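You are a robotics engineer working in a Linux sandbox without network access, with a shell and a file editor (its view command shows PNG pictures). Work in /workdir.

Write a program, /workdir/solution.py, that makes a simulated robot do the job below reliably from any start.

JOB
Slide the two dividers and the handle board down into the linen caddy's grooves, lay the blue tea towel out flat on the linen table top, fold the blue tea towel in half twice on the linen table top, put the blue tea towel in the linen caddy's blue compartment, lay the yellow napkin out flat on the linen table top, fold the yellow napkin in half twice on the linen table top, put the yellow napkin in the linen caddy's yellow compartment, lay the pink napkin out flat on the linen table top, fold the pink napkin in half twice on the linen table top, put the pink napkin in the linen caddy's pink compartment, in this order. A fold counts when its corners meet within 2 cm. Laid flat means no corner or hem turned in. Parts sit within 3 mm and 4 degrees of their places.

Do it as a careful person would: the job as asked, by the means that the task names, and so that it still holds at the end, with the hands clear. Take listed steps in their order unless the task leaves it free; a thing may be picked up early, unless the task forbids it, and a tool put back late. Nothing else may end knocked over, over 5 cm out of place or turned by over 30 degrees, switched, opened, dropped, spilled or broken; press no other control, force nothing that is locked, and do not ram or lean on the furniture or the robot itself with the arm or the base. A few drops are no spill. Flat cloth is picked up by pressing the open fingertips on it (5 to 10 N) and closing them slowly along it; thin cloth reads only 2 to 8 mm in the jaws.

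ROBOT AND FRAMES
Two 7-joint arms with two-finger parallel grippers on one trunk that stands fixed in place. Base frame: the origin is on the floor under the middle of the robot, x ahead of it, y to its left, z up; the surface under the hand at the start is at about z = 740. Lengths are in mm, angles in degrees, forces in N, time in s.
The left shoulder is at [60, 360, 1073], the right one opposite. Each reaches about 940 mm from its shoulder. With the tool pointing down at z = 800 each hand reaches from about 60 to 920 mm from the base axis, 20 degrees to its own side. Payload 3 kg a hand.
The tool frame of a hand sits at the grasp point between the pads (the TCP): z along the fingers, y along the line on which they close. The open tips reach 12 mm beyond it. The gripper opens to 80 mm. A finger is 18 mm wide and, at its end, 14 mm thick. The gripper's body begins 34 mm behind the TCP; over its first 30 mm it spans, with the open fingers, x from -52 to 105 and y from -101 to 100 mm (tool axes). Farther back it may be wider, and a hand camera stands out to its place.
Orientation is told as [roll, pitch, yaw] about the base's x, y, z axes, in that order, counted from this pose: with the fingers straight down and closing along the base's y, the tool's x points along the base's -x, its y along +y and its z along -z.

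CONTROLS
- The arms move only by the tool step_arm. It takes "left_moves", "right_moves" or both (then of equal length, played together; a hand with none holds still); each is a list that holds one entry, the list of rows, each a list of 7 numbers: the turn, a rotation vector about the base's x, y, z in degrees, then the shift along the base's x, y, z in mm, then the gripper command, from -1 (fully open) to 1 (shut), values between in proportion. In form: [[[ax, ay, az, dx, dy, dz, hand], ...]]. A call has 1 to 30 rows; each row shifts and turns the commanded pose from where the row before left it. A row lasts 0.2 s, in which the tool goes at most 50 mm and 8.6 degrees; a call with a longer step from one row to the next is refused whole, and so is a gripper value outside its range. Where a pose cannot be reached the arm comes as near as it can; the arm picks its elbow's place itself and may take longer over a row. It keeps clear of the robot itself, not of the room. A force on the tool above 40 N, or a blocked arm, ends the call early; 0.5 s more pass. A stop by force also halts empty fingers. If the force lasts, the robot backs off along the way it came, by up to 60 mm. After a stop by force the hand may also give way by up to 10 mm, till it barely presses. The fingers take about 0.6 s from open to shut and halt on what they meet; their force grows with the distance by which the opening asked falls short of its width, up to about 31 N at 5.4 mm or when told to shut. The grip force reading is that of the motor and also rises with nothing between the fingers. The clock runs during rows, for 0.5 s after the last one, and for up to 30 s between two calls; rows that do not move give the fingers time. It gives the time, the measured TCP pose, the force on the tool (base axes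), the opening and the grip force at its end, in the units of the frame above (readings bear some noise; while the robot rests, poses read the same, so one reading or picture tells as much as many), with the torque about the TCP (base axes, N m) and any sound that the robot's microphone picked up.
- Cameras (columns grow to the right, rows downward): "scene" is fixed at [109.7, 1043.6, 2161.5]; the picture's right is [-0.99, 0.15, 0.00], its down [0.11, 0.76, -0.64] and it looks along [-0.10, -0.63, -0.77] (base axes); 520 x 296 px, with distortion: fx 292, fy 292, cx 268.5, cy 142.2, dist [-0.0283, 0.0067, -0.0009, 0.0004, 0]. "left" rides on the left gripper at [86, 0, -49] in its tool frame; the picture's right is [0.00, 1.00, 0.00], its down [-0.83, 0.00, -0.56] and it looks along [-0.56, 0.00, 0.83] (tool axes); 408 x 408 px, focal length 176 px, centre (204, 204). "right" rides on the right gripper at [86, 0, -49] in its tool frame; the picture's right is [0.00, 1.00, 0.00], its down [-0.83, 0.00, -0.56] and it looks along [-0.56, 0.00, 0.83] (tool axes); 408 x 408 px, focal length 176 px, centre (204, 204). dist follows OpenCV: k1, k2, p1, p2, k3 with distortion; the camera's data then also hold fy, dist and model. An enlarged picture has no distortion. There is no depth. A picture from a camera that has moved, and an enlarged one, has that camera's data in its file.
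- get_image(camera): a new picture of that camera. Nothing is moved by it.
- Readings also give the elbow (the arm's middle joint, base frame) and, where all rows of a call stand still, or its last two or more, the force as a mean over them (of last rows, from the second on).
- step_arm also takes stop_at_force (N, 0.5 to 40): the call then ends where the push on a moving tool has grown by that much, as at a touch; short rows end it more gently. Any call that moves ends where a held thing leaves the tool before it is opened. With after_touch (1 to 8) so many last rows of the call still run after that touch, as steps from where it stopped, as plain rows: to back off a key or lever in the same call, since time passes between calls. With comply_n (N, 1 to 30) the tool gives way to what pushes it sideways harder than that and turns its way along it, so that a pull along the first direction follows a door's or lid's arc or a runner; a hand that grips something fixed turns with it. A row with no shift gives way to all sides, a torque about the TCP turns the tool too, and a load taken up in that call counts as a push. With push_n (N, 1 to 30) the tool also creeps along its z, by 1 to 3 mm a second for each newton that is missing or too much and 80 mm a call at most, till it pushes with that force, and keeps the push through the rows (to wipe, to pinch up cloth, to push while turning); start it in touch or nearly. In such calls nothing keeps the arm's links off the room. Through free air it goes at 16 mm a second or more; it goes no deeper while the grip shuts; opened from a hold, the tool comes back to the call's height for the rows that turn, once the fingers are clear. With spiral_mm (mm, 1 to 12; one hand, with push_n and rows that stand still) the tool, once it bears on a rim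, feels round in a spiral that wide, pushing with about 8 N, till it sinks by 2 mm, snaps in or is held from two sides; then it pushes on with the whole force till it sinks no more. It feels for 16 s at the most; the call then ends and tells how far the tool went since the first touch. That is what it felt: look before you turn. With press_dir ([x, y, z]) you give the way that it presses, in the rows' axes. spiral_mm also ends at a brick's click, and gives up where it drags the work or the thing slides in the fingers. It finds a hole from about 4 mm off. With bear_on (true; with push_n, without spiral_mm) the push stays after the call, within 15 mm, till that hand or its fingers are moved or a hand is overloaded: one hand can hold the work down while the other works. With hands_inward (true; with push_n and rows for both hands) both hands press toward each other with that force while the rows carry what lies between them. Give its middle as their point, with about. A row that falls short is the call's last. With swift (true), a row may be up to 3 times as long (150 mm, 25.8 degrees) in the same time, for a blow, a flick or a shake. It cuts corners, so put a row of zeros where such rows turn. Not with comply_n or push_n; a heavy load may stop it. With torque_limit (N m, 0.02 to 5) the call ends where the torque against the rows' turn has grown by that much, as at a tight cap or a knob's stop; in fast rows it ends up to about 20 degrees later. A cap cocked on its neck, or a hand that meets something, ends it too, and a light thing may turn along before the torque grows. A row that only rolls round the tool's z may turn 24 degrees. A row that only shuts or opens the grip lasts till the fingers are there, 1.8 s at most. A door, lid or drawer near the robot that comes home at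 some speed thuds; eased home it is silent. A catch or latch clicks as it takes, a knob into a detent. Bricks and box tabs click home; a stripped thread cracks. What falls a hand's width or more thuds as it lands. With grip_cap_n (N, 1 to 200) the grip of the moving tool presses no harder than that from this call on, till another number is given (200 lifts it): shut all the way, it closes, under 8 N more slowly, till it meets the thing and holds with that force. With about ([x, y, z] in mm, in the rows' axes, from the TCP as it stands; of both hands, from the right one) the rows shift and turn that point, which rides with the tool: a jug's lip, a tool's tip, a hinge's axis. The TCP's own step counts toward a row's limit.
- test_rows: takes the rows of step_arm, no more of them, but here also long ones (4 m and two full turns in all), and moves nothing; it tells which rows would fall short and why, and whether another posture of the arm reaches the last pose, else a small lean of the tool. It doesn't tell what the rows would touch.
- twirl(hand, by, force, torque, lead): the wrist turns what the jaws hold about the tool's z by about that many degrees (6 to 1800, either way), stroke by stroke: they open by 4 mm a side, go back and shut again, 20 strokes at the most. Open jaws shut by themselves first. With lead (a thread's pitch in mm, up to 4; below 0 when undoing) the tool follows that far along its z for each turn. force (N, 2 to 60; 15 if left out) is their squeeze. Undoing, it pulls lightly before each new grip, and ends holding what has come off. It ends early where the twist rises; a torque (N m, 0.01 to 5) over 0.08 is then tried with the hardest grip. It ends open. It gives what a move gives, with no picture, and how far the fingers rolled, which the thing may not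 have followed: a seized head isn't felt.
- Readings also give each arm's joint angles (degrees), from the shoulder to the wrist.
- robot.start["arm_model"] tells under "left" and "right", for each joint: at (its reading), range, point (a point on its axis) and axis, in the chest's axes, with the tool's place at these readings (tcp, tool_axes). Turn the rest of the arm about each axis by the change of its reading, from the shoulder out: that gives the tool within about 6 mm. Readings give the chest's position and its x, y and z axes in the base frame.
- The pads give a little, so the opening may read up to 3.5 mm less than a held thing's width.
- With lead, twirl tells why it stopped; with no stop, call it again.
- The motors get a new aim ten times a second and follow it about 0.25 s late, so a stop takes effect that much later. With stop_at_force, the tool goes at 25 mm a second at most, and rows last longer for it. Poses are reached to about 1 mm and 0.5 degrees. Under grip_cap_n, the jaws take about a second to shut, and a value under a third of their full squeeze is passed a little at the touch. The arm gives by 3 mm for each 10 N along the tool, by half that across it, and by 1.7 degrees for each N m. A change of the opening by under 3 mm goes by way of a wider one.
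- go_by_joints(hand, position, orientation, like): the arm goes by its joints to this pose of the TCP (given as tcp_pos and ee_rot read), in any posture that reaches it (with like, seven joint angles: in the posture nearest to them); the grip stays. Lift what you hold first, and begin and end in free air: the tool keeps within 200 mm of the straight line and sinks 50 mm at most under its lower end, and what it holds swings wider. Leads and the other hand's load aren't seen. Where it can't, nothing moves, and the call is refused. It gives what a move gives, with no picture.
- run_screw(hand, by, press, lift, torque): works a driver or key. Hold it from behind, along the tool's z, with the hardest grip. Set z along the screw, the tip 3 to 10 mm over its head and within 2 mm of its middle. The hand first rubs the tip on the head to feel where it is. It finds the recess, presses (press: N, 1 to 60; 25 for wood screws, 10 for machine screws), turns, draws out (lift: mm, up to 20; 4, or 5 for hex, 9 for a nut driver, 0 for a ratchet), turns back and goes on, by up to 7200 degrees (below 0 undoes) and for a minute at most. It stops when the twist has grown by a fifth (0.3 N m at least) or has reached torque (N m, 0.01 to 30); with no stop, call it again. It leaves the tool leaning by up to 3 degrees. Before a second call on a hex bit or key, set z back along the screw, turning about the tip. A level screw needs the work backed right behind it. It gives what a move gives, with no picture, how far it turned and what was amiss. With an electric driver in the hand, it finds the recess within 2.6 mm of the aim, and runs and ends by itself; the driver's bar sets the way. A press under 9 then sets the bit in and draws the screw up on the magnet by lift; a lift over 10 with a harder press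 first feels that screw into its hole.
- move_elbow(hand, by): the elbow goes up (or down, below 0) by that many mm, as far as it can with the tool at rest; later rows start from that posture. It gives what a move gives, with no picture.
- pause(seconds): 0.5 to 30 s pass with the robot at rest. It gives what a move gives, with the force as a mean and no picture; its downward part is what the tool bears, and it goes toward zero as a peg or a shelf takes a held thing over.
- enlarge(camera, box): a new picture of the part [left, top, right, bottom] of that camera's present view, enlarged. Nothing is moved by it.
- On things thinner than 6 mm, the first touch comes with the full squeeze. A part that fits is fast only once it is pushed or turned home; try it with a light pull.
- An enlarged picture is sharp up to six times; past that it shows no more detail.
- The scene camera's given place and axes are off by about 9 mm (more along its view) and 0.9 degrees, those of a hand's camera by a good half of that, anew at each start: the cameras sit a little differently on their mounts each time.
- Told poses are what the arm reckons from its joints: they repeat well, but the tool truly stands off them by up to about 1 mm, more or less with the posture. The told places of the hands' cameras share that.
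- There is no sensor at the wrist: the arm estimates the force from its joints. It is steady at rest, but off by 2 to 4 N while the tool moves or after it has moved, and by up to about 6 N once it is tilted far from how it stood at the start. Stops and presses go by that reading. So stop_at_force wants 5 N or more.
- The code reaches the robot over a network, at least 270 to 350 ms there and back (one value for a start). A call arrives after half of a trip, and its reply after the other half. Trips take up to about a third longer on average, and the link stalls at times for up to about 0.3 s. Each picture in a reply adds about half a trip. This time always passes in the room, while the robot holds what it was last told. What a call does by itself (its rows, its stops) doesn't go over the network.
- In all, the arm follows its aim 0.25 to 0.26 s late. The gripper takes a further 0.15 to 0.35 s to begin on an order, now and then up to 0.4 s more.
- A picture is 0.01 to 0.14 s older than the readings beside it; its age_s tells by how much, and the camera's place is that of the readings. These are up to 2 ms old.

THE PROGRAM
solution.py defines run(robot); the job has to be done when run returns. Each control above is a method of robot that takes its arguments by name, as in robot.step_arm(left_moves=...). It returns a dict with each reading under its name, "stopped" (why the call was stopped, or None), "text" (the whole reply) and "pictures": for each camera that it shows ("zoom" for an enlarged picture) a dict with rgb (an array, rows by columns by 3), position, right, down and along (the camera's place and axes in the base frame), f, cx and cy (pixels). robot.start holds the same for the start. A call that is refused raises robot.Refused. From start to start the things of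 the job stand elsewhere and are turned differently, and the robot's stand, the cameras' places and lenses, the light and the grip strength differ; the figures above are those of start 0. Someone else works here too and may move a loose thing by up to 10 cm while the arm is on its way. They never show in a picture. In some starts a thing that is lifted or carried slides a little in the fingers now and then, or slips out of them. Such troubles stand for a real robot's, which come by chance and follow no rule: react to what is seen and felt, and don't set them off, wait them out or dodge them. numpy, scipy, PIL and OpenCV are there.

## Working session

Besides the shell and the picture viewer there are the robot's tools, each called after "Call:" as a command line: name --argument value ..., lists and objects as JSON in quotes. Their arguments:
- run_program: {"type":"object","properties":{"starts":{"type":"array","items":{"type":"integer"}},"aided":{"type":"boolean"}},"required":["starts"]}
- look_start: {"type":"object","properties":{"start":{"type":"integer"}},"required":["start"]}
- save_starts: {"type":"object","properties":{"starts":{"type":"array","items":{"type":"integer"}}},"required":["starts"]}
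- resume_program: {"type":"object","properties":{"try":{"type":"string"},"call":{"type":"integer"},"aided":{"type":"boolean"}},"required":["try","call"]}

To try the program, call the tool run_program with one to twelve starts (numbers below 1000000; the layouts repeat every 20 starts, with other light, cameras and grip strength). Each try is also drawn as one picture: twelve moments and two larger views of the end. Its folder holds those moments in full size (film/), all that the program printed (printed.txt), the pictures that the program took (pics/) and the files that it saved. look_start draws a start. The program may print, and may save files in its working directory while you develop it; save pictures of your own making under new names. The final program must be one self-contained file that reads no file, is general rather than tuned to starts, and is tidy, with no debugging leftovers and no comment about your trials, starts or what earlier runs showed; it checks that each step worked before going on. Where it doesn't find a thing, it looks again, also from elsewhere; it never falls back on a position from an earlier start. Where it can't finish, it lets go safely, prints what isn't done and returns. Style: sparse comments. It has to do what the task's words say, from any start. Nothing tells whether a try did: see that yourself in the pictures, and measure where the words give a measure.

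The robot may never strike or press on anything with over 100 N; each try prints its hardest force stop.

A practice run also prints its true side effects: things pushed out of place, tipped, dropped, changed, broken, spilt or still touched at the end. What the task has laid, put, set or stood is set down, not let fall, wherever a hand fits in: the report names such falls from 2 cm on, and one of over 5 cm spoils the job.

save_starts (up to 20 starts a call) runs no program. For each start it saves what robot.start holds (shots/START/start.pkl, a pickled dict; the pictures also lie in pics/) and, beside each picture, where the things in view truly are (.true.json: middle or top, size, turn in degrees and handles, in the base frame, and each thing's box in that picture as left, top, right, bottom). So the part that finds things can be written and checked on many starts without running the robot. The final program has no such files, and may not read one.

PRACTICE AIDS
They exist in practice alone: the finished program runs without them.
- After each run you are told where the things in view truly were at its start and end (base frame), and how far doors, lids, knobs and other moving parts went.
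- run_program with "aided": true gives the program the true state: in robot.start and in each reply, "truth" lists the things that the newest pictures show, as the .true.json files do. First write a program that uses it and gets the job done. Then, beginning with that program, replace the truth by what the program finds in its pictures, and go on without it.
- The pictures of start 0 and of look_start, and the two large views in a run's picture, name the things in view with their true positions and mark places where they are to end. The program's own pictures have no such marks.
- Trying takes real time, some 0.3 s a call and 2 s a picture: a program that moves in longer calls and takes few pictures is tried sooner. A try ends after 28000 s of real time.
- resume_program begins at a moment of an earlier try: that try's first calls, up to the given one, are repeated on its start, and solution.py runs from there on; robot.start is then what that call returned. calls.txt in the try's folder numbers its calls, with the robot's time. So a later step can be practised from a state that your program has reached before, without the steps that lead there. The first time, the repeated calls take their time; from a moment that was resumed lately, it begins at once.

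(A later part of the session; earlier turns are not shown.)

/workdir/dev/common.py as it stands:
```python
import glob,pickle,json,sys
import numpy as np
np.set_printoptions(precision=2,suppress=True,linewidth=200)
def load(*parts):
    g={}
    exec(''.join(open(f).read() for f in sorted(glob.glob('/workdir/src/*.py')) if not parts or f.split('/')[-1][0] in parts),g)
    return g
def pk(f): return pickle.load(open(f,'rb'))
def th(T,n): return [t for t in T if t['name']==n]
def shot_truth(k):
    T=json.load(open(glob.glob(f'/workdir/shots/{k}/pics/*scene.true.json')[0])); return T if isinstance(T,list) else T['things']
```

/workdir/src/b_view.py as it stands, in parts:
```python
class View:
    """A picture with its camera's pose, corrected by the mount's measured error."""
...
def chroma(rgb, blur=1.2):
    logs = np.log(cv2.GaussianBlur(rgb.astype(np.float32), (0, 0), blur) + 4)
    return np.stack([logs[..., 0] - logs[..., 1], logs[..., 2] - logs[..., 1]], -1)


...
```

Call:
run_program --starts '[60,62,64,65,69,70,73,77]' --aided true

```text
start 60: the program ran to its end; ended at 151 s after 82 calls; force stops 0; side effects: none; picture: runs/017_start60/film.png
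truly, at the start (base frame, mm): caddy handle board middle [809.0, -18.0, 780.0], turned -91.0 degrees; white divider middle [733.0, -17.0, 765.0], turned -91.0 degrees; white divider middle [771.0, -17.0, 765.0], turned -91.0 degrees; blue tea towel middle [599.0, 7.0, 757.0], its own corners [[565.0, 61.0, 741.0], [482.0, -31.0, 741.0], [678.0, -35.0, 741.0], [622.0, 133.0, 741.0]], 40% lying open; linen table top top [724.0, -11.0, 740.0], turned -90.0 degrees; linen caddy's blue compartment top [676.0, -395.0, 748.0], turned -90.0 degrees; yellow napkin middle [493.0, 292.0, 757.0], its own corners [[410.0, 374.0, 744.0], [403.0, 260.0, 741.0], [506.0, 206.0, 741.0], [608.0, 329.0, 744.0]], 34% lying open; linen caddy's yellow compartment top [510.0, -395.0, 748.0], turned -90.0 degrees; pink napkin middle [718.0, 392.0, 756.0], its own corners [[726.0, 502.0, 741.0], [744.0, 440.0, 741.0], [769.0, 369.0, 751.0], [646.0, 418.0, 741.0]], 29% lying open; linen caddy's pink compartment top [842.0, -395.0, 748.0], turned -90.0 degrees; linen caddy middle [676.0, -395.0, 779.0], turned -90.0 degrees; slotted holder middle [771.0, -17.0, 748.0], turned -91.0 degrees
truly, at the end (base frame, mm): caddy handle board middle [442.0, -382.0, 801.0], turned -90.0 degrees; white divider middle [592.0, -394.0, 768.0], turned -90.0 degrees; white divider middle [758.0, -396.0, 768.0], turned -90.0 degrees; blue tea towel middle [599.0, 7.0, 757.0], its own corners [[565.0, 61.0, 741.0], [482.0, -31.0, 741.0], [677.0, -35.0, 741.0], [622.0, 133.0, 741.0]], 40% lying open; linen table top top [724.0, -11.0, 740.0], turned -90.0 degrees; linen caddy's blue compartment top [676.0, -395.0, 748.0], turned -90.0 degrees; yellow napkin middle [493.0, 292.0, 757.0], its own corners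 [[410.0, 374.0, 744.0], [403.0, 260.0, 741.0], [506.0, 206.0, 741.0], [608.0, 329.0, 744.0]], 34% lying open; linen caddy's yellow compartment top [510.0, -395.0, 748.0], turned -90.0 degrees; pink napkin middle [718.0, 392.0, 756.0], its own corners [[726.0, 502.0, 741.0], [744.0, 440.0, 741.0], [769.0, 369.0, 751.0], [646.0, 418.0, 741.0]], 29% lying open; linen caddy's pink compartment top [842.0, -395.0, 748.0], turned -90.0 degrees; linen caddy middle [676.0, -395.0, 779.0], turned -90.0 degrees

start 62: the program ran to its end; ended at 145 s after 83 calls; force stops 0; side effects: none; picture: runs/017_start62/film.png
truly, at the start (base frame, mm): caddy handle board middle [761.0, -163.0, 780.0], turned -87.0 degrees; white divider middle [685.0, -167.0, 765.0], turned -87.0 degrees; white divider middle [723.0, -165.0, 765.0], turned -87.0 degrees; blue tea towel middle [550.0, -43.0, 756.0], its own corners [[515.0, 11.0, 741.0], [432.0, -81.0, 741.0], [628.0, -85.0, 741.0], [572.0, 83.0, 741.0]], 40% lying open; linen table top top [674.0, -61.0, 740.0], turned -90.0 degrees; linen caddy's blue compartment top [626.0, -445.0, 748.0], turned -90.0 degrees; yellow napkin middle [472.0, 366.0, 758.0], its own corners [[394.0, 448.0, 756.0], [367.0, 343.0, 741.0], [467.0, 282.0, 742.0], [596.0, 399.0, 744.0]], 34% lying open; linen caddy's yellow compartment top [460.0, -445.0, 748.0], turned -90.0 degrees; pink napkin middle [706.0, 339.0, 756.0], its own corners [[730.0, 448.0, 741.0], [712.0, 367.0, 742.0], [751.0, 246.0, 742.0], [647.0, 366.0, 741.0]], 29% lying open; linen caddy's pink compartment top [792.0, -445.0, 748.0], turned -90.0 degrees; slotted holder middle [723.0, -165.0, 748.0], turned -87.0 degrees; linen caddy middle [626.0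, -445.0, 779.0], turned -90.0 degrees; caddy leaflet middle [927.0, -22.0, 873.0], turned -90.0 degrees
truly, at the end (base frame, mm): caddy handle board middle [377.0, -445.0, 783.0], turned -90.0 degrees; white divider middle [543.0, -446.0, 768.0], turned -90.0 degrees; white divider middle [709.0, -446.0, 768.0], turned -90.0 degrees; blue tea towel middle [550.0, -43.0, 756.0], its own corners [[515.0, 11.0, 741.0], [432.0, -81.0, 741.0], [628.0, -85.0, 741.0], [572.0, 83.0, 741.0]], 41% lying open; linen table top top [674.0, -61.0, 740.0], turned -90.0 degrees; linen caddy's blue compartment top [626.0, -445.0, 748.0], turned -90.0 degrees; yellow napkin middle [472.0, 366.0, 758.0], its own corners [[394.0, 448.0, 756.0], [367.0, 343.0, 741.0], [467.0, 282.0, 742.0], [596.0, 399.0, 744.0]], 34% lying open; linen caddy's yellow compartment top [460.0, -445.0, 748.0], turned -90.0 degrees; pink napkin middle [706.0, 339.0, 756.0], its own corners [[730.0, 448.0, 741.0], [712.0, 367.0, 742.0], [751.0, 246.0, 742.0], [647.0, 366.0, 741.0]], 29% lying open; linen caddy's pink compartment top [792.0, -445.0, 748.0], turned -90.0 degrees; linen caddy middle [626.0, -445.0, 779.0], turned -90.0 degrees; slotted holder middle [732.0, -163.0, 748.0], turned -89.0 degrees

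start 64: the program ran to its end; ended at 201 s after 117 calls; force stops 0; side effects: none; picture: runs/017_start64/film.png
truly, at the start (base frame, mm): caddy handle board middle [771.0, -183.0, 780.0], turned -86.0 degrees; white divider middle [695.0, -189.0, 765.0], turned -86.0 degrees; white divider middle [733.0, -186.0, 765.0], turned -86.0 degrees; blue tea towel middle [549.0, -93.0, 756.0], its own corners [[515.0, -39.0, 741.0], [432.0, -131.0, 741.0], [628.0, -136.0, 741.0], [572.0, 33.0, 741.0]], 41% lying open; linen table top top [674.0, -111.0, 740.0], turned -90.0 degrees; linen caddy's blue compartment top [626.0, -495.0, 748.0], turned -90.0 degrees; yellow napkin middle [477.0, 221.0, 757.0], its own corners [[418.0, 307.0, 741.0], [379.0, 180.0, 741.0], [504.0, 147.0, 741.0], [598.0, 246.0, 741.0]], 31% lying open; linen caddy's yellow compartment top [460.0, -495.0, 748.0], turned -90.0 degrees; pink napkin middle [741.0, 259.0, 757.0], its own corners [[762.0, 384.0, 769.0], [744.0, 314.0, 741.0], [786.0, 149.0, 741.0], [654.0, 245.0, 741.0]], 32% lying open; linen caddy's pink compartment top [792.0, -495.0, 748.0], turned -90.0 degrees; slotted holder middle [733.0, -186.0, 748.0], turned -86.0 degrees; linen caddy middle [626.0, -495.0, 779.0], turned -90.0 degrees
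truly, at the end (base frame, mm): caddy handle board middle [382.0, -430.0, 807.0], turned -90.0 degrees; white divider middle [542.0, -497.0, 768.0], turned -90.0 degrees; white divider middle [708.0, -495.0, 768.0], turned -90.0 degrees; blue tea towel middle [550.0, -94.0, 756.0], its own corners [[515.0, -39.0, 741.0], [432.0, -131.0, 741.0], [628.0, -136.0, 741.0], [572.0, 33.0, 741.0]], 41% lying open; linen table top top [674.0, -111.0, 740.0], turned -90.0 degrees; linen caddy's blue compartment top [625.0, -497.0, 748.0], turned -90.0 degrees; yellow napkin middle [477.0, 221.0, 757.0], its own corners [[418.0, 307.0, 741.0], [379.0, 180.0, 741.0], [504.0, 147.0, 741.0], [598.0, 246.0, 741.0]], 31% lying open; linen caddy's yellow compartment top [459.0, -497.0, 748.0], turned -90.0 degrees; pink napkin middle [741.0, 259.0, 757.0], its own corners [[762.0, 384.0, 769.0], [744.0, 314.0, 741.0], [786.0, 149.0, 741.0], [654.0, 245.0, 741.0]], 32% lying open; linen caddy's pink compartment top [791.0, -496.0, 748.0], turned -90.0 degrees; linen caddy middle [625.0, -497.0, 779.0], turned -90.0 degrees; slotted holder middle [740.0, -183.0, 748.0], turned -89.0 degrees

start 65: the program ran to its end; ended at 146 s after 87 calls; force stops 0; side effects: none; picture: runs/017_start65/film.png
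truly, at the start (base frame, mm): caddy handle board middle [824.0, -4.0, 780.0], turned -82.0 degrees; white divider middle [749.0, -14.0, 765.0], turned -82.0 degrees; white divider middle [786.0, -9.0, 765.0], turned -82.0 degrees; blue tea towel middle [600.0, 107.0, 756.0], its own corners [[565.0, 161.0, 741.0], [482.0, 69.0, 741.0], [678.0, 65.0, 741.0], [622.0, 233.0, 741.0]], 41% lying open; linen table top top [724.0, 89.0, 740.0], turned -90.0 degrees; linen caddy's blue compartment top [676.0, -295.0, 748.0], turned -90.0 degrees; yellow napkin middle [511.0, 472.0, 757.0], its own corners [[441.0, 556.0, 744.0], [425.0, 431.0, 741.0], [553.0, 402.0, 741.0], [628.0, 495.0, 741.0]], 29% lying open; linen caddy's yellow compartment top [510.0, -295.0, 748.0], turned -90.0 degrees; pink napkin middle [764.0, 453.0, 756.0], its own corners [[762.0, 580.0, 741.0], [782.0, 491.0, 741.0], [805.0, 321.0, 741.0], [705.0, 458.0, 744.0]], 39% lying open; linen caddy's pink compartment top [842.0, -295.0, 748.0], turned -90.0 degrees; linen caddy middle [676.0, -295.0, 779.0], turned -90.0 degrees; slotted holder middle [786.0, -9.0, 748.0], turned -82.0 degrees
truly, at the end (base frame, mm): caddy handle board middle [830.0, -3.0, 780.0], turned -83.0 degrees; white divider middle [623.0, -213.0, 777.0], turned -83.0 degrees; white divider middle [593.0, -294.0, 768.0], turned -90.0 degrees; blue tea towel middle [600.0, 107.0, 756.0], its own corners [[565.0, 161.0, 741.0], [482.0, 69.0, 741.0], [678.0, 65.0, 741.0], [622.0, 233.0, 741.0]], 41% lying open; linen table top top [724.0, 89.0, 740.0], turned -90.0 degrees; linen caddy's blue compartment top [676.0, -295.0, 748.0], turned -90.0 degrees; yellow napkin middle [511.0, 472.0, 757.0], its own corners [[441.0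, 556.0, 744.0], [425.0, 431.0, 741.0], [553.0, 402.0, 741.0], [628.0, 495.0, 741.0]], 29% lying open; linen caddy's yellow compartment top [510.0, -295.0, 748.0], turned -90.0 degrees; pink napkin middle [764.0, 453.0, 756.0], its own corners [[762.0, 580.0, 741.0], [782.0, 491.0, 741.0], [805.0, 321.0, 741.0], [705.0, 458.0, 744.0]], 39% lying open; linen caddy's pink compartment top [842.0, -295.0, 748.0], turned -90.0 degrees; linen caddy middle [676.0, -295.0, 779.0], turned -90.0 degrees; slotted holder middle [787.0, -9.0, 748.0], turned -83.0 degrees

start 69: the program ran to its end; ended at 187 s after 98 calls; force stops 0; side effects: none; picture: runs/017_start69/film.png
truly, at the start (base frame, mm): caddy handle board middle [671.0, 31.0, 780.0], turned -88.0 degrees; white divider middle [595.0, 29.0, 765.0], turned -88.0 degrees; white divider middle [633.0, 30.0, 765.0], turned -88.0 degrees; blue tea towel middle [450.0, 157.0, 756.0], its own corners [[415.0, 211.0, 741.0], [332.0, 119.0, 741.0], [528.0, 114.0, 741.0], [472.0, 283.0, 741.0]], 41% lying open; linen table top top [574.0, 139.0, 740.0], turned -90.0 degrees; linen caddy's blue compartment top [526.0, -245.0, 748.0], turned -90.0 degrees; yellow napkin middle [358.0, 530.0, 757.0], its own corners [[260.0, 586.0, 741.0], [296.0, 460.0, 741.0], [401.0, 467.0, 741.0], [465.0, 592.0, 746.0]], 32% lying open; linen caddy's yellow compartment top [360.0, -245.0, 748.0], turned -90.0 degrees; pink napkin middle [622.0, 498.0, 756.0], its own corners [[675.0, 606.0, 753.0], [643.0, 555.0, 741.0], [635.0, 372.0, 741.0], [567.0, 533.0, 741.0]], 29% lying open; linen caddy's pink compartment top [692.0, -245.0, 748.0], turned -90.0 degrees; slotted holder middle [633.0, 30.0, 748.0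], turned -88.0 degrees; linen caddy middle [526.0, -245.0, 779.0], turned -90.0 degrees; caddy leaflet middle [818.0, 200.0, 873.0], turned -90.0 degrees
truly, at the end (base frame, mm): caddy handle board middle [276.0, -246.0, 783.0], turned -90.0 degrees; white divider middle [442.0, -246.0, 768.0], turned -90.0 degrees; white divider middle [609.0, -245.0, 768.0], turned -90.0 degrees; blue tea towel middle [450.0, 157.0, 756.0], its own corners [[415.0, 211.0, 741.0], [332.0, 119.0, 741.0], [528.0, 114.0, 741.0], [472.0, 283.0, 741.0]], 41% lying open; linen table top top [574.0, 139.0, 740.0], turned -90.0 degrees; linen caddy's blue compartment top [526.0, -245.0, 748.0], turned -90.0 degrees; yellow napkin middle [358.0, 530.0, 757.0], its own corners [[260.0, 586.0, 741.0], [296.0, 460.0, 741.0], [401.0, 467.0, 741.0], [465.0, 592.0, 746.0]], 32% lying open; linen caddy's yellow compartment top [360.0, -245.0, 748.0], turned -90.0 degrees; pink napkin middle [622.0, 498.0, 756.0], its own corners [[675.0, 606.0, 753.0], [643.0, 555.0, 741.0], [635.0, 372.0, 741.0], [567.0, 533.0, 741.0]], 29% lying open; linen caddy's pink compartment top [692.0, -245.0, 748.0], turned -90.0 degrees; linen caddy middle [526.0, -245.0, 779.0], turned -90.0 degrees; slotted holder middle [653.0, 24.0, 748.0], turned -81.0 degrees

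start 70: the program ran to its end; ended at 208 s after 117 calls; force stops 0; side effects: none; picture: runs/017_start70/film.png
truly, at the start (base frame, mm): caddy handle board middle [865.0, -122.0, 780.0], turned -88.0 degrees; white divider middle [789.0, -124.0, 765.0], turned -88.0 degrees; white divider middle [827.0, -123.0, 765.0], turned -88.0 degrees; blue tea towel middle [650.0, 7.0, 756.0], its own corners [[615.0, 61.0, 741.0], [532.0, -31.0, 741.0], [728.0, -35.0, 741.0], [672.0, 133.0, 741.0]], 41% lying open; linen table top top [774.0, -11.0, 740.0], turned -90.0 degrees; linen caddy's blue compartment top [726.0, -395.0, 748.0], turned -90.0 degrees; yellow napkin middle [543.0, 402.0, 755.0], its own corners [[449.0, 478.0, 742.0], [440.0, 372.0, 741.0], [555.0, 316.0, 741.0], [667.0, 415.0, 746.0]], 36% lying open; linen caddy's yellow compartment top [560.0, -395.0, 748.0], turned -90.0 degrees; pink napkin middle [783.0, 343.0, 756.0], its own corners [[772.0, 457.0, 742.0], [792.0, 372.0, 741.0], [817.0, 223.0, 741.0], [707.0, 372.0, 741.0]], 36% lying open; linen caddy's pink compartment top [892.0, -395.0, 748.0], turned -90.0 degrees; linen caddy middle [726.0, -395.0, 779.0], turned -90.0 degrees; slotted holder middle [827.0, -123.0, 748.0], turned -88.0 degrees
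truly, at the end (base frame, mm): caddy handle board middle [477.0, -395.0, 783.0], turned -90.0 degrees; white divider middle [644.0, -395.0, 768.0], turned -90.0 degrees; white divider middle [810.0, -395.0, 768.0], turned -90.0 degrees; blue tea towel middle [650.0, 7.0, 756.0], its own corners [[615.0, 61.0, 741.0], [532.0, -31.0, 741.0], [728.0, -35.0, 741.0], [672.0, 133.0, 741.0]], 41% lying open; linen table top top [774.0, -11.0, 740.0], turned -90.0 degrees; linen caddy's blue compartment top [726.0, -395.0, 748.0], turned -90.0 degrees; yellow napkin middle [543.0, 402.0, 755.0], its own corners [[449.0, 478.0, 742.0], [440.0, 372.0, 741.0], [555.0, 316.0, 741.0], [667.0, 415.0, 746.0]], 36% lying open; linen caddy's yellow compartment top [560.0, -395.0, 748.0], turned -90.0 degrees; pink napkin middle [783.0, 343.0, 756.0], its own corners [[772.0, 457.0, 742.0], [792.0, 372.0, 741.0], [817.0, 223.0, 741.0], [707.0, 372.0, 741.0]], 36% lying open; linen caddy's pink compartment top [892.0, -395.0, 748.0], turned -90.0 degrees; linen caddy middle [726.0, -395.0, 779.0], turned -90.0 degrees; slotted holder middle [829.0, -124.0, 748.0], turned -87.0 degrees

start 73: the program ran to its end; ended at 184 s after 90 calls; force stops 0; side effects: none; picture: runs/017_start73/film.png
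truly, at the start (base frame, mm): caddy handle board middle [785.0, 74.0, 780.0], turned -90.0 degrees; white divider middle [709.0, 74.0, 765.0], turned -90.0 degrees; white divider middle [747.0, 74.0, 765.0], turned -90.0 degrees; blue tea towel middle [550.0, 156.0, 756.0], its own corners [[515.0, 211.0, 741.0], [432.0, 119.0, 741.0], [628.0, 114.0, 741.0], [572.0, 283.0, 741.0]], 41% lying open; linen table top top [674.0, 139.0, 740.0], turned -90.0 degrees; linen caddy's blue compartment top [626.0, -245.0, 748.0], turned -90.0 degrees; yellow napkin middle [474.0, 441.0, 760.0], its own corners [[392.0, 515.0, 744.0], [398.0, 393.0, 741.0], [482.0, 357.0, 741.0], [597.0, 485.0, 743.0]], 33% lying open; linen caddy's yellow compartment top [460.0, -245.0, 748.0], turned -90.0 degrees; pink napkin middle [727.0, 468.0, 753.0], its own corners [[732.0, 581.0, 741.0], [745.0, 518.0, 741.0], [721.0, 311.0, 741.0], [661.0, 522.0, 741.0]], 43% lying open; linen caddy's pink compartment top [792.0, -245.0, 748.0], turned -90.0 degrees; slotted holder middle [747.0, 74.0, 748.0], turned -90.0 degrees; linen caddy middle [626.0, -245.0, 779.0], turned -90.0 degrees; caddy leaflet middle [918.0, 200.0, 873.0], turned -90.0 degrees
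truly, at the end (base frame, mm): caddy handle board middle [788.0, 74.0, 780.0], turned -90.0 degrees; white divider middle [543.0, -246.0, 768.0], turned -90.0 degrees; white divider middle [655.0, -213.0, 788.0], turned -92.0 degrees; blue tea towel middle [550.0, 156.0, 756.0], its own corners [[515.0, 211.0, 741.0], [432.0, 119.0, 741.0], [628.0, 114.0, 741.0], [572.0, 283.0, 741.0]], 41% lying open; linen table top top [674.0, 139.0, 740.0], turned -90.0 degrees; linen caddy's blue compartment top [626.0, -245.0, 748.0], turned -90.0 degrees; yellow napkin middle [474.0, 441.0, 760.0], its own corners [[392.0, 515.0, 744.0], [398.0, 393.0, 741.0], [482.0, 357.0, 741.0], [597.0, 485.0, 743.0]], 33% lying open; linen caddy's yellow compartment top [460.0, -245.0, 748.0], turned -90.0 degrees; pink napkin middle [727.0, 468.0, 753.0], its own corners [[732.0, 581.0, 741.0], [745.0, 518.0, 741.0], [721.0, 311.0, 741.0], [661.0, 522.0, 741.0]], 43% lying open; linen caddy's pink compartment top [792.0, -245.0, 748.0], turned -90.0 degrees; linen caddy middle [626.0, -245.0, 779.0], turned -90.0 degrees

start 77: the program ran to its end; ended at 148 s after 79 calls; force stops 0; side effects: none; picture: runs/017_start77/film.png
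truly, at the start (base frame, mm): caddy handle board middle [832.0, -145.0, 780.0], turned -93.0 degrees; white divider middle [756.0, -142.0, 765.0], turned -93.0 degrees; white divider middle [794.0, -143.0, 765.0], turned -93.0 degrees; blue tea towel middle [600.0, -43.0, 756.0], its own corners [[565.0, 11.0, 741.0], [482.0, -81.0, 741.0], [678.0, -85.0, 741.0], [622.0, 83.0, 741.0]], 41% lying open; linen table top top [724.0, -61.0, 740.0], turned -90.0 degrees; linen caddy's blue compartment top [676.0, -445.0, 748.0], turned -90.0 degrees; yellow napkin middle [503.0, 297.0, 757.0], its own corners [[445.0, 373.0, 741.0], [413.0, 239.0, 741.0], [532.0, 232.0, 745.0], [605.0, 358.0, 747.0]], 33% lying open; linen caddy's yellow compartment top [510.0, -445.0, 748.0], turned -90.0 degrees; pink napkin middle [747.0, 258.0, 754.0], its own corners [[740.0, 367.0, 741.0], [762.0, 304.0, 741.0], [720.0, 109.0, 766.0], [693.0, 298.0, 741.0]], 40% lying open; linen caddy's pink compartment top [842.0, -445.0, 748.0], turned -90.0 degrees; linen caddy middle [676.0, -445.0, 779.0], turned -90.0 degrees
truly, at the end (base frame, mm): caddy handle board middle [427.0, -445.0, 783.0], turned -90.0 degrees; white divider middle [593.0, -445.0, 768.0], turned -90.0 degrees; white divider middle [759.0, -445.0, 768.0], turned -90.0 degrees; blue tea towel middle [600.0, -43.0, 756.0], its own corners [[565.0, 11.0, 741.0], [482.0, -81.0, 741.0], [678.0, -85.0, 741.0], [622.0, 83.0, 741.0]], 41% lying open; linen table top top [724.0, -61.0, 740.0], turned -90.0 degrees; linen caddy's blue compartment top [676.0, -445.0, 748.0], turned -90.0 degrees; yellow napkin middle [503.0, 297.0, 757.0], its own corners [[445.0, 373.0, 741.0], [413.0, 239.0, 741.0], [532.0, 232.0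, 745.0], [605.0, 358.0, 747.0]], 33% lying open; linen caddy's yellow compartment top [510.0, -445.0, 748.0], turned -90.0 degrees; pink napkin middle [747.0, 258.0, 754.0], its own corners [[740.0, 367.0, 741.0], [762.0, 304.0, 741.0], [720.0, 109.0, 766.0], [693.0, 298.0, 741.0]], 40% lying open; linen caddy's pink compartment top [842.0, -445.0, 748.0], turned -90.0 degrees; linen caddy middle [676.0, -445.0, 779.0], turned -90.0 degrees
```

```bash
cd /workdir
for s in 60 64 65 73; do echo "== $s"; cut -c13-150 runs/017_start$s/log.txt | grep -v "^ spot\|^ caddy True"; done
```

```text
== 60
layout 0 [-1.  -0.7 -1. ] -3.2 1058 [ 7.6 -0.1 -4.3  0.2 -0.9  0.7] [-3.5 -5.7 14.9  0.1 -0.2  0.7]
spot [-1.2  2.9 -2. ] 0
('right', 0)
pre 48 [ 0.1  1.4 -1.2]
held 26 [-44.1  -0.2   0.8]
caddy True [-0.6 -0.5 -1.1]
settled 186 [ 0.1 -0.1  0.4] [-0.1 -0.1 -0. ]
IN 0.0 [ 0.9 -1.3  0.4]
home True
spot [-2.2 -4.6 -2. ] 0
('right', 0)
pre 48 [ 0.6  0.3 -1.3]
held 28 [-45.8  -0.2   0.8]
caddy True [-0.7  2.4 -1.2]
settled 194 [0.3 0.7 0.3] [ 0.3  0.1 -0.3]
IN -0.2 [0.2 1.8 0.9]
home True
spot [-2.2 -4.1 -2. ] 0
('right', 4)
pre 61 [ 1.1  0.9 -1.6]
held 30 [-44.2  -3.5   2.7]
NOT IN 47.7 [0.  0.5 2.2]
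STOP stopped in row 1 (right hand): the held thing left the tool; the commanded pose is now the measured one
level 53.200000000000045
FAILED the handle board is not to be seen standing
[[-234, 13, 801, -90.0, 9], [-84, 1, 768, -90.0, 0], [82, -1, 768, -90.0, 0]]
== 64
layout 4 [ 0.1 -1.2 -0.1] -4.2 1079 [ 1.4  4.7 -3.   0.1  0.3  0.3] [-1.1  3.3 -2.5 -0.  -0.5  0.2]
spot [-54.2 134.3  47. ] 0
('right', 0)
pre 42 [ 1.5  0.4 -0.6]
held 30 [-45.3  -0.6   0.2]
caddy True [ 0.4 -0.6 -0.2]
settled 221 [-0.2 -0.   0.3] [-0.2  0.   0.1]
IN -0.1 [0.9 0.5 1.6]
home True
spot [-0.2  0.1 -1. ] 0
('right', 0)
pre 43 [ 1.1 -0.1 -0.5]
held 29 [-45.4  -0.6   0.2]
caddy True [ 0.5  0.  -0.3]
settled 185 [0.1 0.  0.3] [ 0.  -0.1 -0.2]
IN 0.0 [-0.1  0.7  2.4]
home True
spot [-3.2 -1.5 -1. ] 5
('right', 0)
pre 39 [ 4.1  0.2 -2.4]
spot [-3.2 -4.5 -2. ] 0
('right', 0)
pre 53 [ 1.   0.2 -0.9]
held 42 [-45.   -0.8   0.5]
caddy True [ 0.5 -1.  -0.1]
settled 107 [ 0.9 -0.1 -0.2] [ 0.3 -0.2  0. ]
NOT IN 28.1 [-1.4  0.3 -1.3]
level 62.10000000000002
held 42 [-45.2  -0.8   0.2]
STOP stopped in row 13 (right hand): the held thing left the tool; the commanded pose is now the measured one
NOT IN 60.5 [0.5 0.4 0.7]
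level 58.0
('right', 0)
pre 10 None
('right', 0)
pre 11 None
('right', 0)
pre 9 None
FAILED the handle board would not go into its grooves
[[-244, 65, 807, -90.0, 12], [-84, -2, 768, -90.0, 0], [82, 0, 768, -90.0, 0]]
== 65
layout 5 [0.5 2.2 0.5] -3.7 1110 [-4.4 -2.9  1.3  0.4  0.8 -0.1] [-2.1  0.1  1.3  0.   0.5 -0.4]
spot [-93.7 196.7  40. ] 0
('right', 0)
pre 34 [ 1.5  2.  -0.5]
held 29 [-44.5  -1.   -0.5]
STOP stopped in row 15 (right hand): the held thing left the tool; the commanded pose is now the measured one
NOT IN 65.1 [ 0.5 -0.3  0.7]
level 27.399999999999977
spot [-130.7  191.7   40. ] 0
('right', 0)
pre 34 [ 2.2  1.8 -0.7]
held 30 [-45.1  -1.4  -0.2]
caddy True [0.9 2.7 0.5]
settled 188 [ 0.  -0.8  0.2] [0.  0.4 0.3]
IN -0.1 [ 0.6 -3.2  1.1]
home True
('right', 0)
pre 0 None
('right', 0)
pre 0 None
('right', 0)
pre 0 None
('right', 0)
pre 0 None
('right', 0)
pre 0 None
FAILED the far divider would not go into its grooves
[[154, 292, 780, -83.0, 10], [-53, 82, 777, -83.0, 92], [-83, 1, 768, -90.0, 0]]
== 73
layout 13 [-1.4 -0.1 -0.4] -6.3 1014 [ 4.1 -6.  -0.4 -0.4 -0.4  0.3] [ 3.8 -4.8 -2.6 -0.  -0.3  0.1]
spot [-0.3 -0.3  0. ] 0
('right', 0)
pre 33 [-0.4  0.6 -0.1]
held 29 [-45.1   1.7  -0.3]
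caddy True [-1.3  0.3 -0.5]
settled 200 [-0.4 -0.4 -0.5] [-0.3  0.1 -0.3]
IN 0.2 [ 1.4 -0.7  1.1]
home True
spot [-0.3  0.4  0. ] 0
('right', 0)
pre 34 [-0.7  1.1 -0. ]
held 28 [-45.1   1.1  -0.2]
caddy True [-1.1  2.  -0.6]
settled 192 [-0.2  0.2  1. ] [-0.2 -0.1 -0. ]
NOT IN 24.3 [ 0.4  0.3 -0.8]
STOP stopped in row 9 (right hand): the held thing left the tool; the commanded pose is now the measured one
level 28.200000000000045
('right', 0)
pre 7 None
('right', 0)
pre 5 None
('right', 0)
pre 9 None
('right', 0)
pre 4 None
FAILED the far divider would not go into its grooves
[[162, 319, 780, -90.0, 5], [-83, -1, 768, -90.0, 0], [29, 32, 788, -92.0, 10]]
```

```bash
cd /workdir && for s in 62 69 70 77; do echo "== $s"; cut -c13-130 runs/017_start$s/log.txt | grep "layout\|IN\|REACH\|STOP\|held\|settled\|^ (" ; done; grep -h "spot" runs/017*/log.txt | cut -c18- | tr '\n' ';'
```

```text
== 62
layout 2 [1.6 1.5 0.3] -3.1 1066 [ 0.4  3.   0.2 -0.2 -0.1 -0.4] [-3.6 -0.3 -4.7 -0.2  0.1 -0.6]
held 28 [-44.3  -1.5  -0.2]
settled 219 [0.  0.  0.3] [ 0.2 -0.3  0.1]
IN -0.5 [-2.3  0.3  1.3]
held 30 [-45.6  -1.7  -0.1]
settled 194 [ 0.3  0.1 -0.1] [-0.1 -0.1 -0.2]
IN -0.1 [-2.1  1.1  1.2]
held 44 [-44.6  -0.9  -0.5]
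settled 111 [ 0.9 -0.   0. ] [0.2 0.  0. ]
IN -0.4 [-1.   1.3  1.6]
== 69
layout 9 [ 0.2 -1.4 -0.5] -3.9 1143 [ 2.4  2.9 -6.7  0.5 -0.5  0.6] [-0.6 -0.7  7.5  0.3  0.2  0.6]
held 26 [-45.4  -0.5   0.1]
settled 191 [ 0.5  0.  -0.4] [-0.1  0.  -0.1]
IN 0.0 [1.6 1.  0.1]
held 22 [-45.  -0.  -0.]
settled 183 [-0.4 -0.1 -0.1] [-0.1  0.   0.2]
NOT IN 12.3 [ 1.5 -0.6  0.6]
held 23 [-48.   -0.    0.1]
settled 191 [-0.   0.1 -0.3] [ 0.  -0.1  0. ]
IN -1.2 [0.5 3.5 2.2]
held 42 [-46.    2.3   0.8]
settled 106 [-0.4  0.1 -0.3] [-0.1  0.1 -0.3]
IN -0.1 [-2.1 -0.6  0.2]
== 70
layout 10 [1.5 0.8 0.3] -2.2 1153 [ 3.6  7.6 -1.3  0.2 -0.4 -0.3] [ 6.2 -4.2 -1.7  0.2  0.4 -0.2]
held 28 [-45.6   0.5  -1.1]
settled 221 [ 0.2 -0.3  0.6] [-0.2  0.2  0. ]
NOT IN 14.2 [-0.8 -2.7  1.7]
held 28 [-45.7  -0.5  -0.6]
settled 216 [-0.3 -0.2 -0.2] [ 0.5  0.  -0.2]
IN 0.1 [ 0.3 -0.4  1.4]
held 26 [-45.7   0.8  -1.3]
settled 188 [0.3 0.1 0.3] [ 0.  -0.1 -0. ]
NOT IN 10.2 [1.6 0.  3.2]
held 28 [-46.4  -0.6  -0.6]
settled 190 [0.3 0.5 0.5] [ 0.2 -0.2  0.3]
IN 0.2 [-1.  -0.2  1. ]
held 41 [-44.2  -1.7  -0.1]
settled 110 [ 0.6 -0.1 -0.1] [0.2 0.  0.1]
IN 0.1 [-1.7  0.5  0.5]
== 77
layout 17 [-0.4  1.  -0.1] -4.7 1044 [ 3.2  7.8 -9.4  0.3  0.5 -0.1] [ 1.7  6.7  3.5 -0.1  0.1  0.4]
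held 29 [-44.8  -0.8   0.5]
settled 207 [-0.2 -0.2  0.3] [0.  0.  0.2]
IN 0.1 [ 0.1 -1.9  1.5]
held 30 [-46.3  -0.8   0.5]
settled 187 [-0.1  0.   0.2] [-0.1 -0.1 -0.2]
IN -0.1 [ 1.1 -1.5  1.6]
held 41 [-45.3  -1.1   0.7]
settled 107 [0.4 0.6 0.4] [-0.2  0.4  0.1]
IN 0.1 [ 0.9 -1.5  3.9]
[-1.2  2.9 -2. ] 0;[-2.2 -4.6 -2. ] 0;[-2.2 -4.1 -2. ] 0;[-53.1 170.   48. ] 0;[-91.1 169.2  48. ] 0;[1.9 1.6 0. ] 5;[-54.2 134.3  47. ] 0;[-0.2  0.1 -1. ] 0;[-3.2 -1.5 -1. ] 5;[-3.2 -4.5 -2. ] 0;[-93.7 196.7  40. ] 0;[-130.7  191.7   40. ] 0;[-85.9 195.8  46. ] 0;[-126.9   79.1  -23. ] 0;[-15.9   8.7  -1. ] 10;[-92.2 212.1  46. ] 0;[-266.2   80.5   58. ] 0;[-3.2 10.  -2. ] 5;[-0.3 -0.3  0. ] 0;[-0.3  0.4  0. ] 0;[-41.7 119.6  51. ] 0;[-1.7 -2.5  0. ] 0;[-4.7 -0.   3. ] 5;
```

```bash
cd /workdir && python3 - <<'E'
import pickle,glob,numpy as np,cv2
g=lambda s,t,i: pickle.load(open(sorted(glob.glob(f'runs/017_start{s}/p*_{t}.pkl'))[i],'rb'))['rgb'][...,::-1]
r1=[g(s,'end',0) for s in (60,64,65,73)]; r2=[g(s,'find',0) for s in (62,65,69,70)]; r3=[g(70,'held',0),g(70,'held',1),g(60,'held',-1),g(73,'over',1)]
cv2.imwrite('view/a.png',np.vstack([np.hstack(r) for r in (r1,r2,r3)]))
E
```

```text
(no output)
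```

View /workdir/view/a.png

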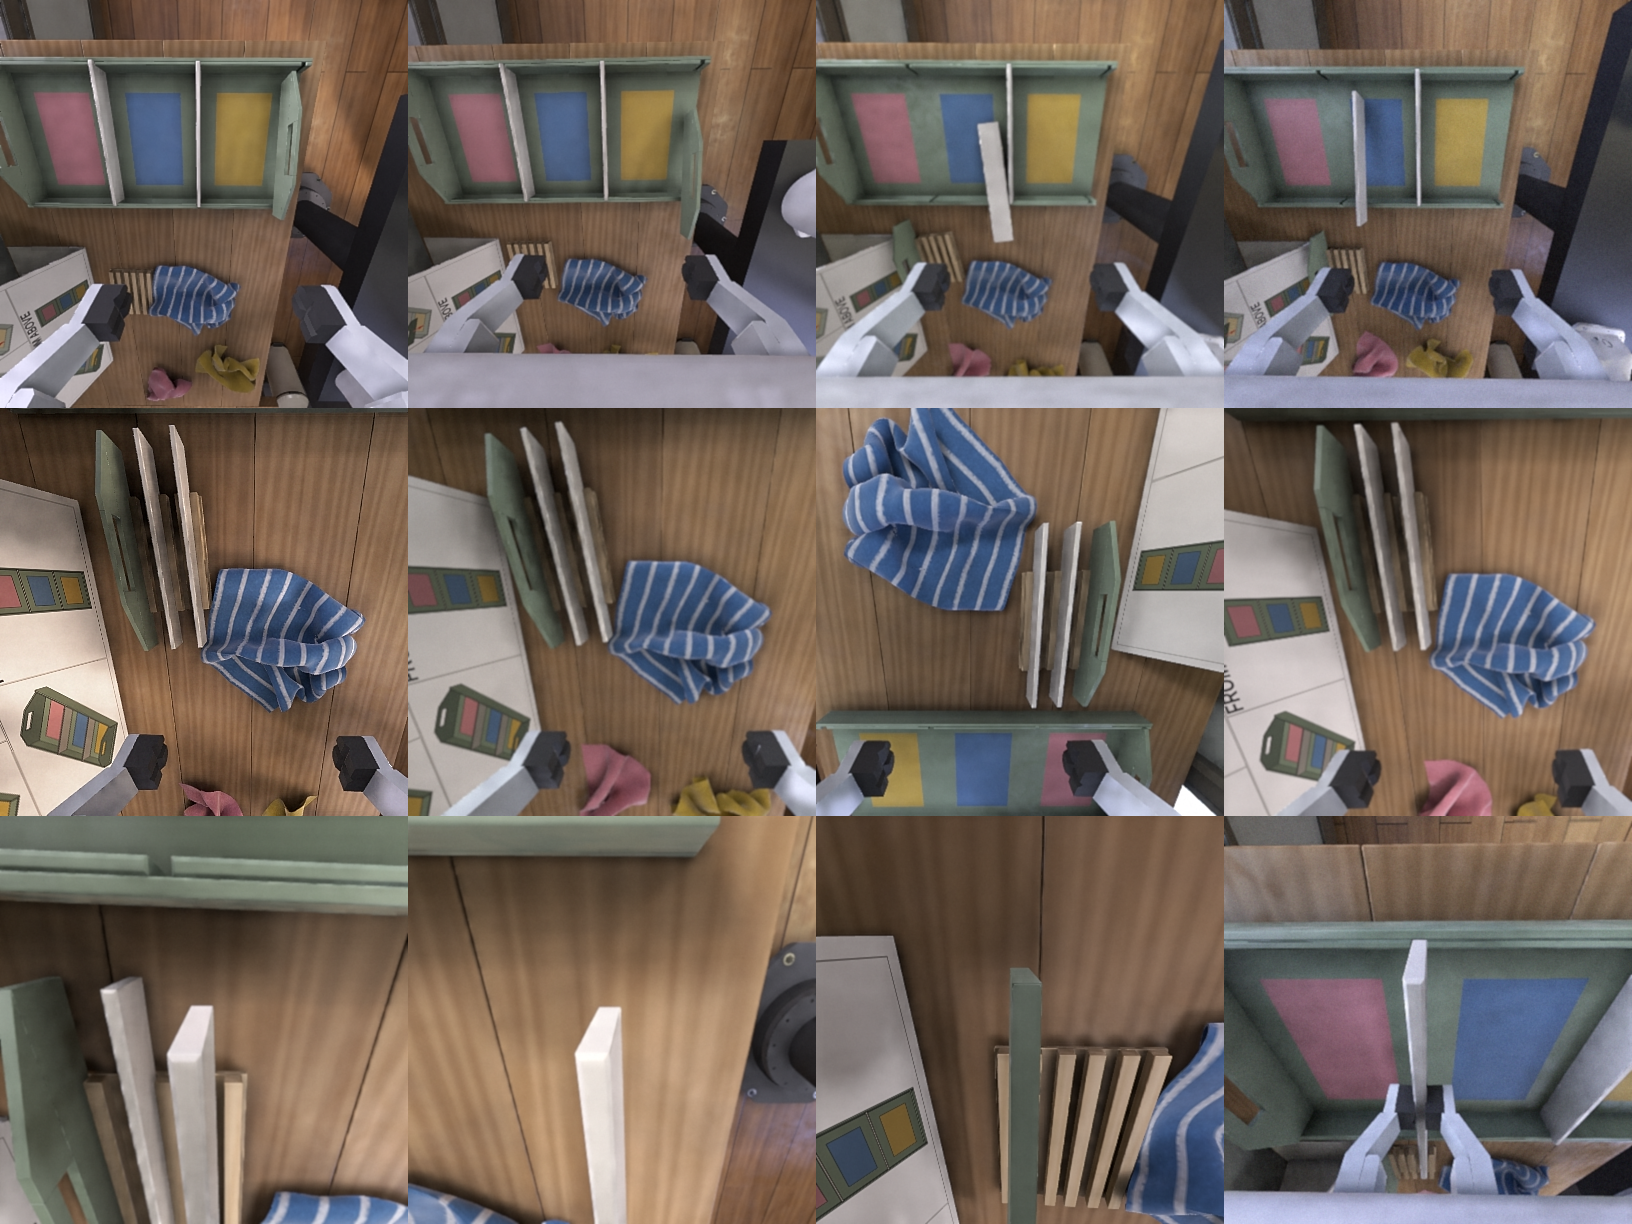

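```bash
cd /workdir/dev && cat > t_ev.py <<'E'
from common import *
g=load('a','b','c'); globals().update(g)
def lik(view,wood):
    u,v=np.moveaxis(chroma(view.rgb,0.7)-wood,-1,0)
    light=cv2.GaussianBlur(view.rgb[...,1].astype(np.float32),(0,0),0.7); light/=np.median(light[np.hypot(u,v)<0.1])
    ramp=lambda x,a,b: np.clip((x-a)/(b-a),0,1)
    pale=ramp(v-u,0.1,0.2)*ramp(v-u,0.8,0.65)
    green=pale*ramp(u+v,-0.04,-0.1)*ramp(light,2.0,1.6)
    blue=cv2.morphologyEx((v-u>0.75).astype(np.uint8),cv2.MORPH_CLOSE,np.ones((13,13)))
    white=pale*(1-green)*ramp(u+v,0.25,0.18)*ramp(light,0.6,0.9)*(1-cv2.dilate(blue,np.ones((3,3))))
    return white,green*(1-blue)
rows=[]
for s,t in ((62,'find'),(65,'find'),(69,'find'),(73,'find'),(60,'end'),(65,'end'),(73,'end'),(77,'find')):
    d=f'/workdir/runs/017_start{s}'; c=pk(d+'/cal.pkl'); p=pk(sorted(glob.glob(d+f'/p*_{t}.pkl'))[0]); v=View(p,c['mount'][p['hand']])
    w,gr=lik(v,c['wood'][p['hand']]); rows.append((np.dstack([w,np.maximum(w,gr*.7),w])*200+v.rgb[...,::-1]*.2).astype(np.uint8))
cv2.imwrite('../view/a.png',np.vstack([np.hstack(rows[:4]),np.hstack(rows[4:])]))
E
python3 t_ev.py
```

```text
(no output)
```

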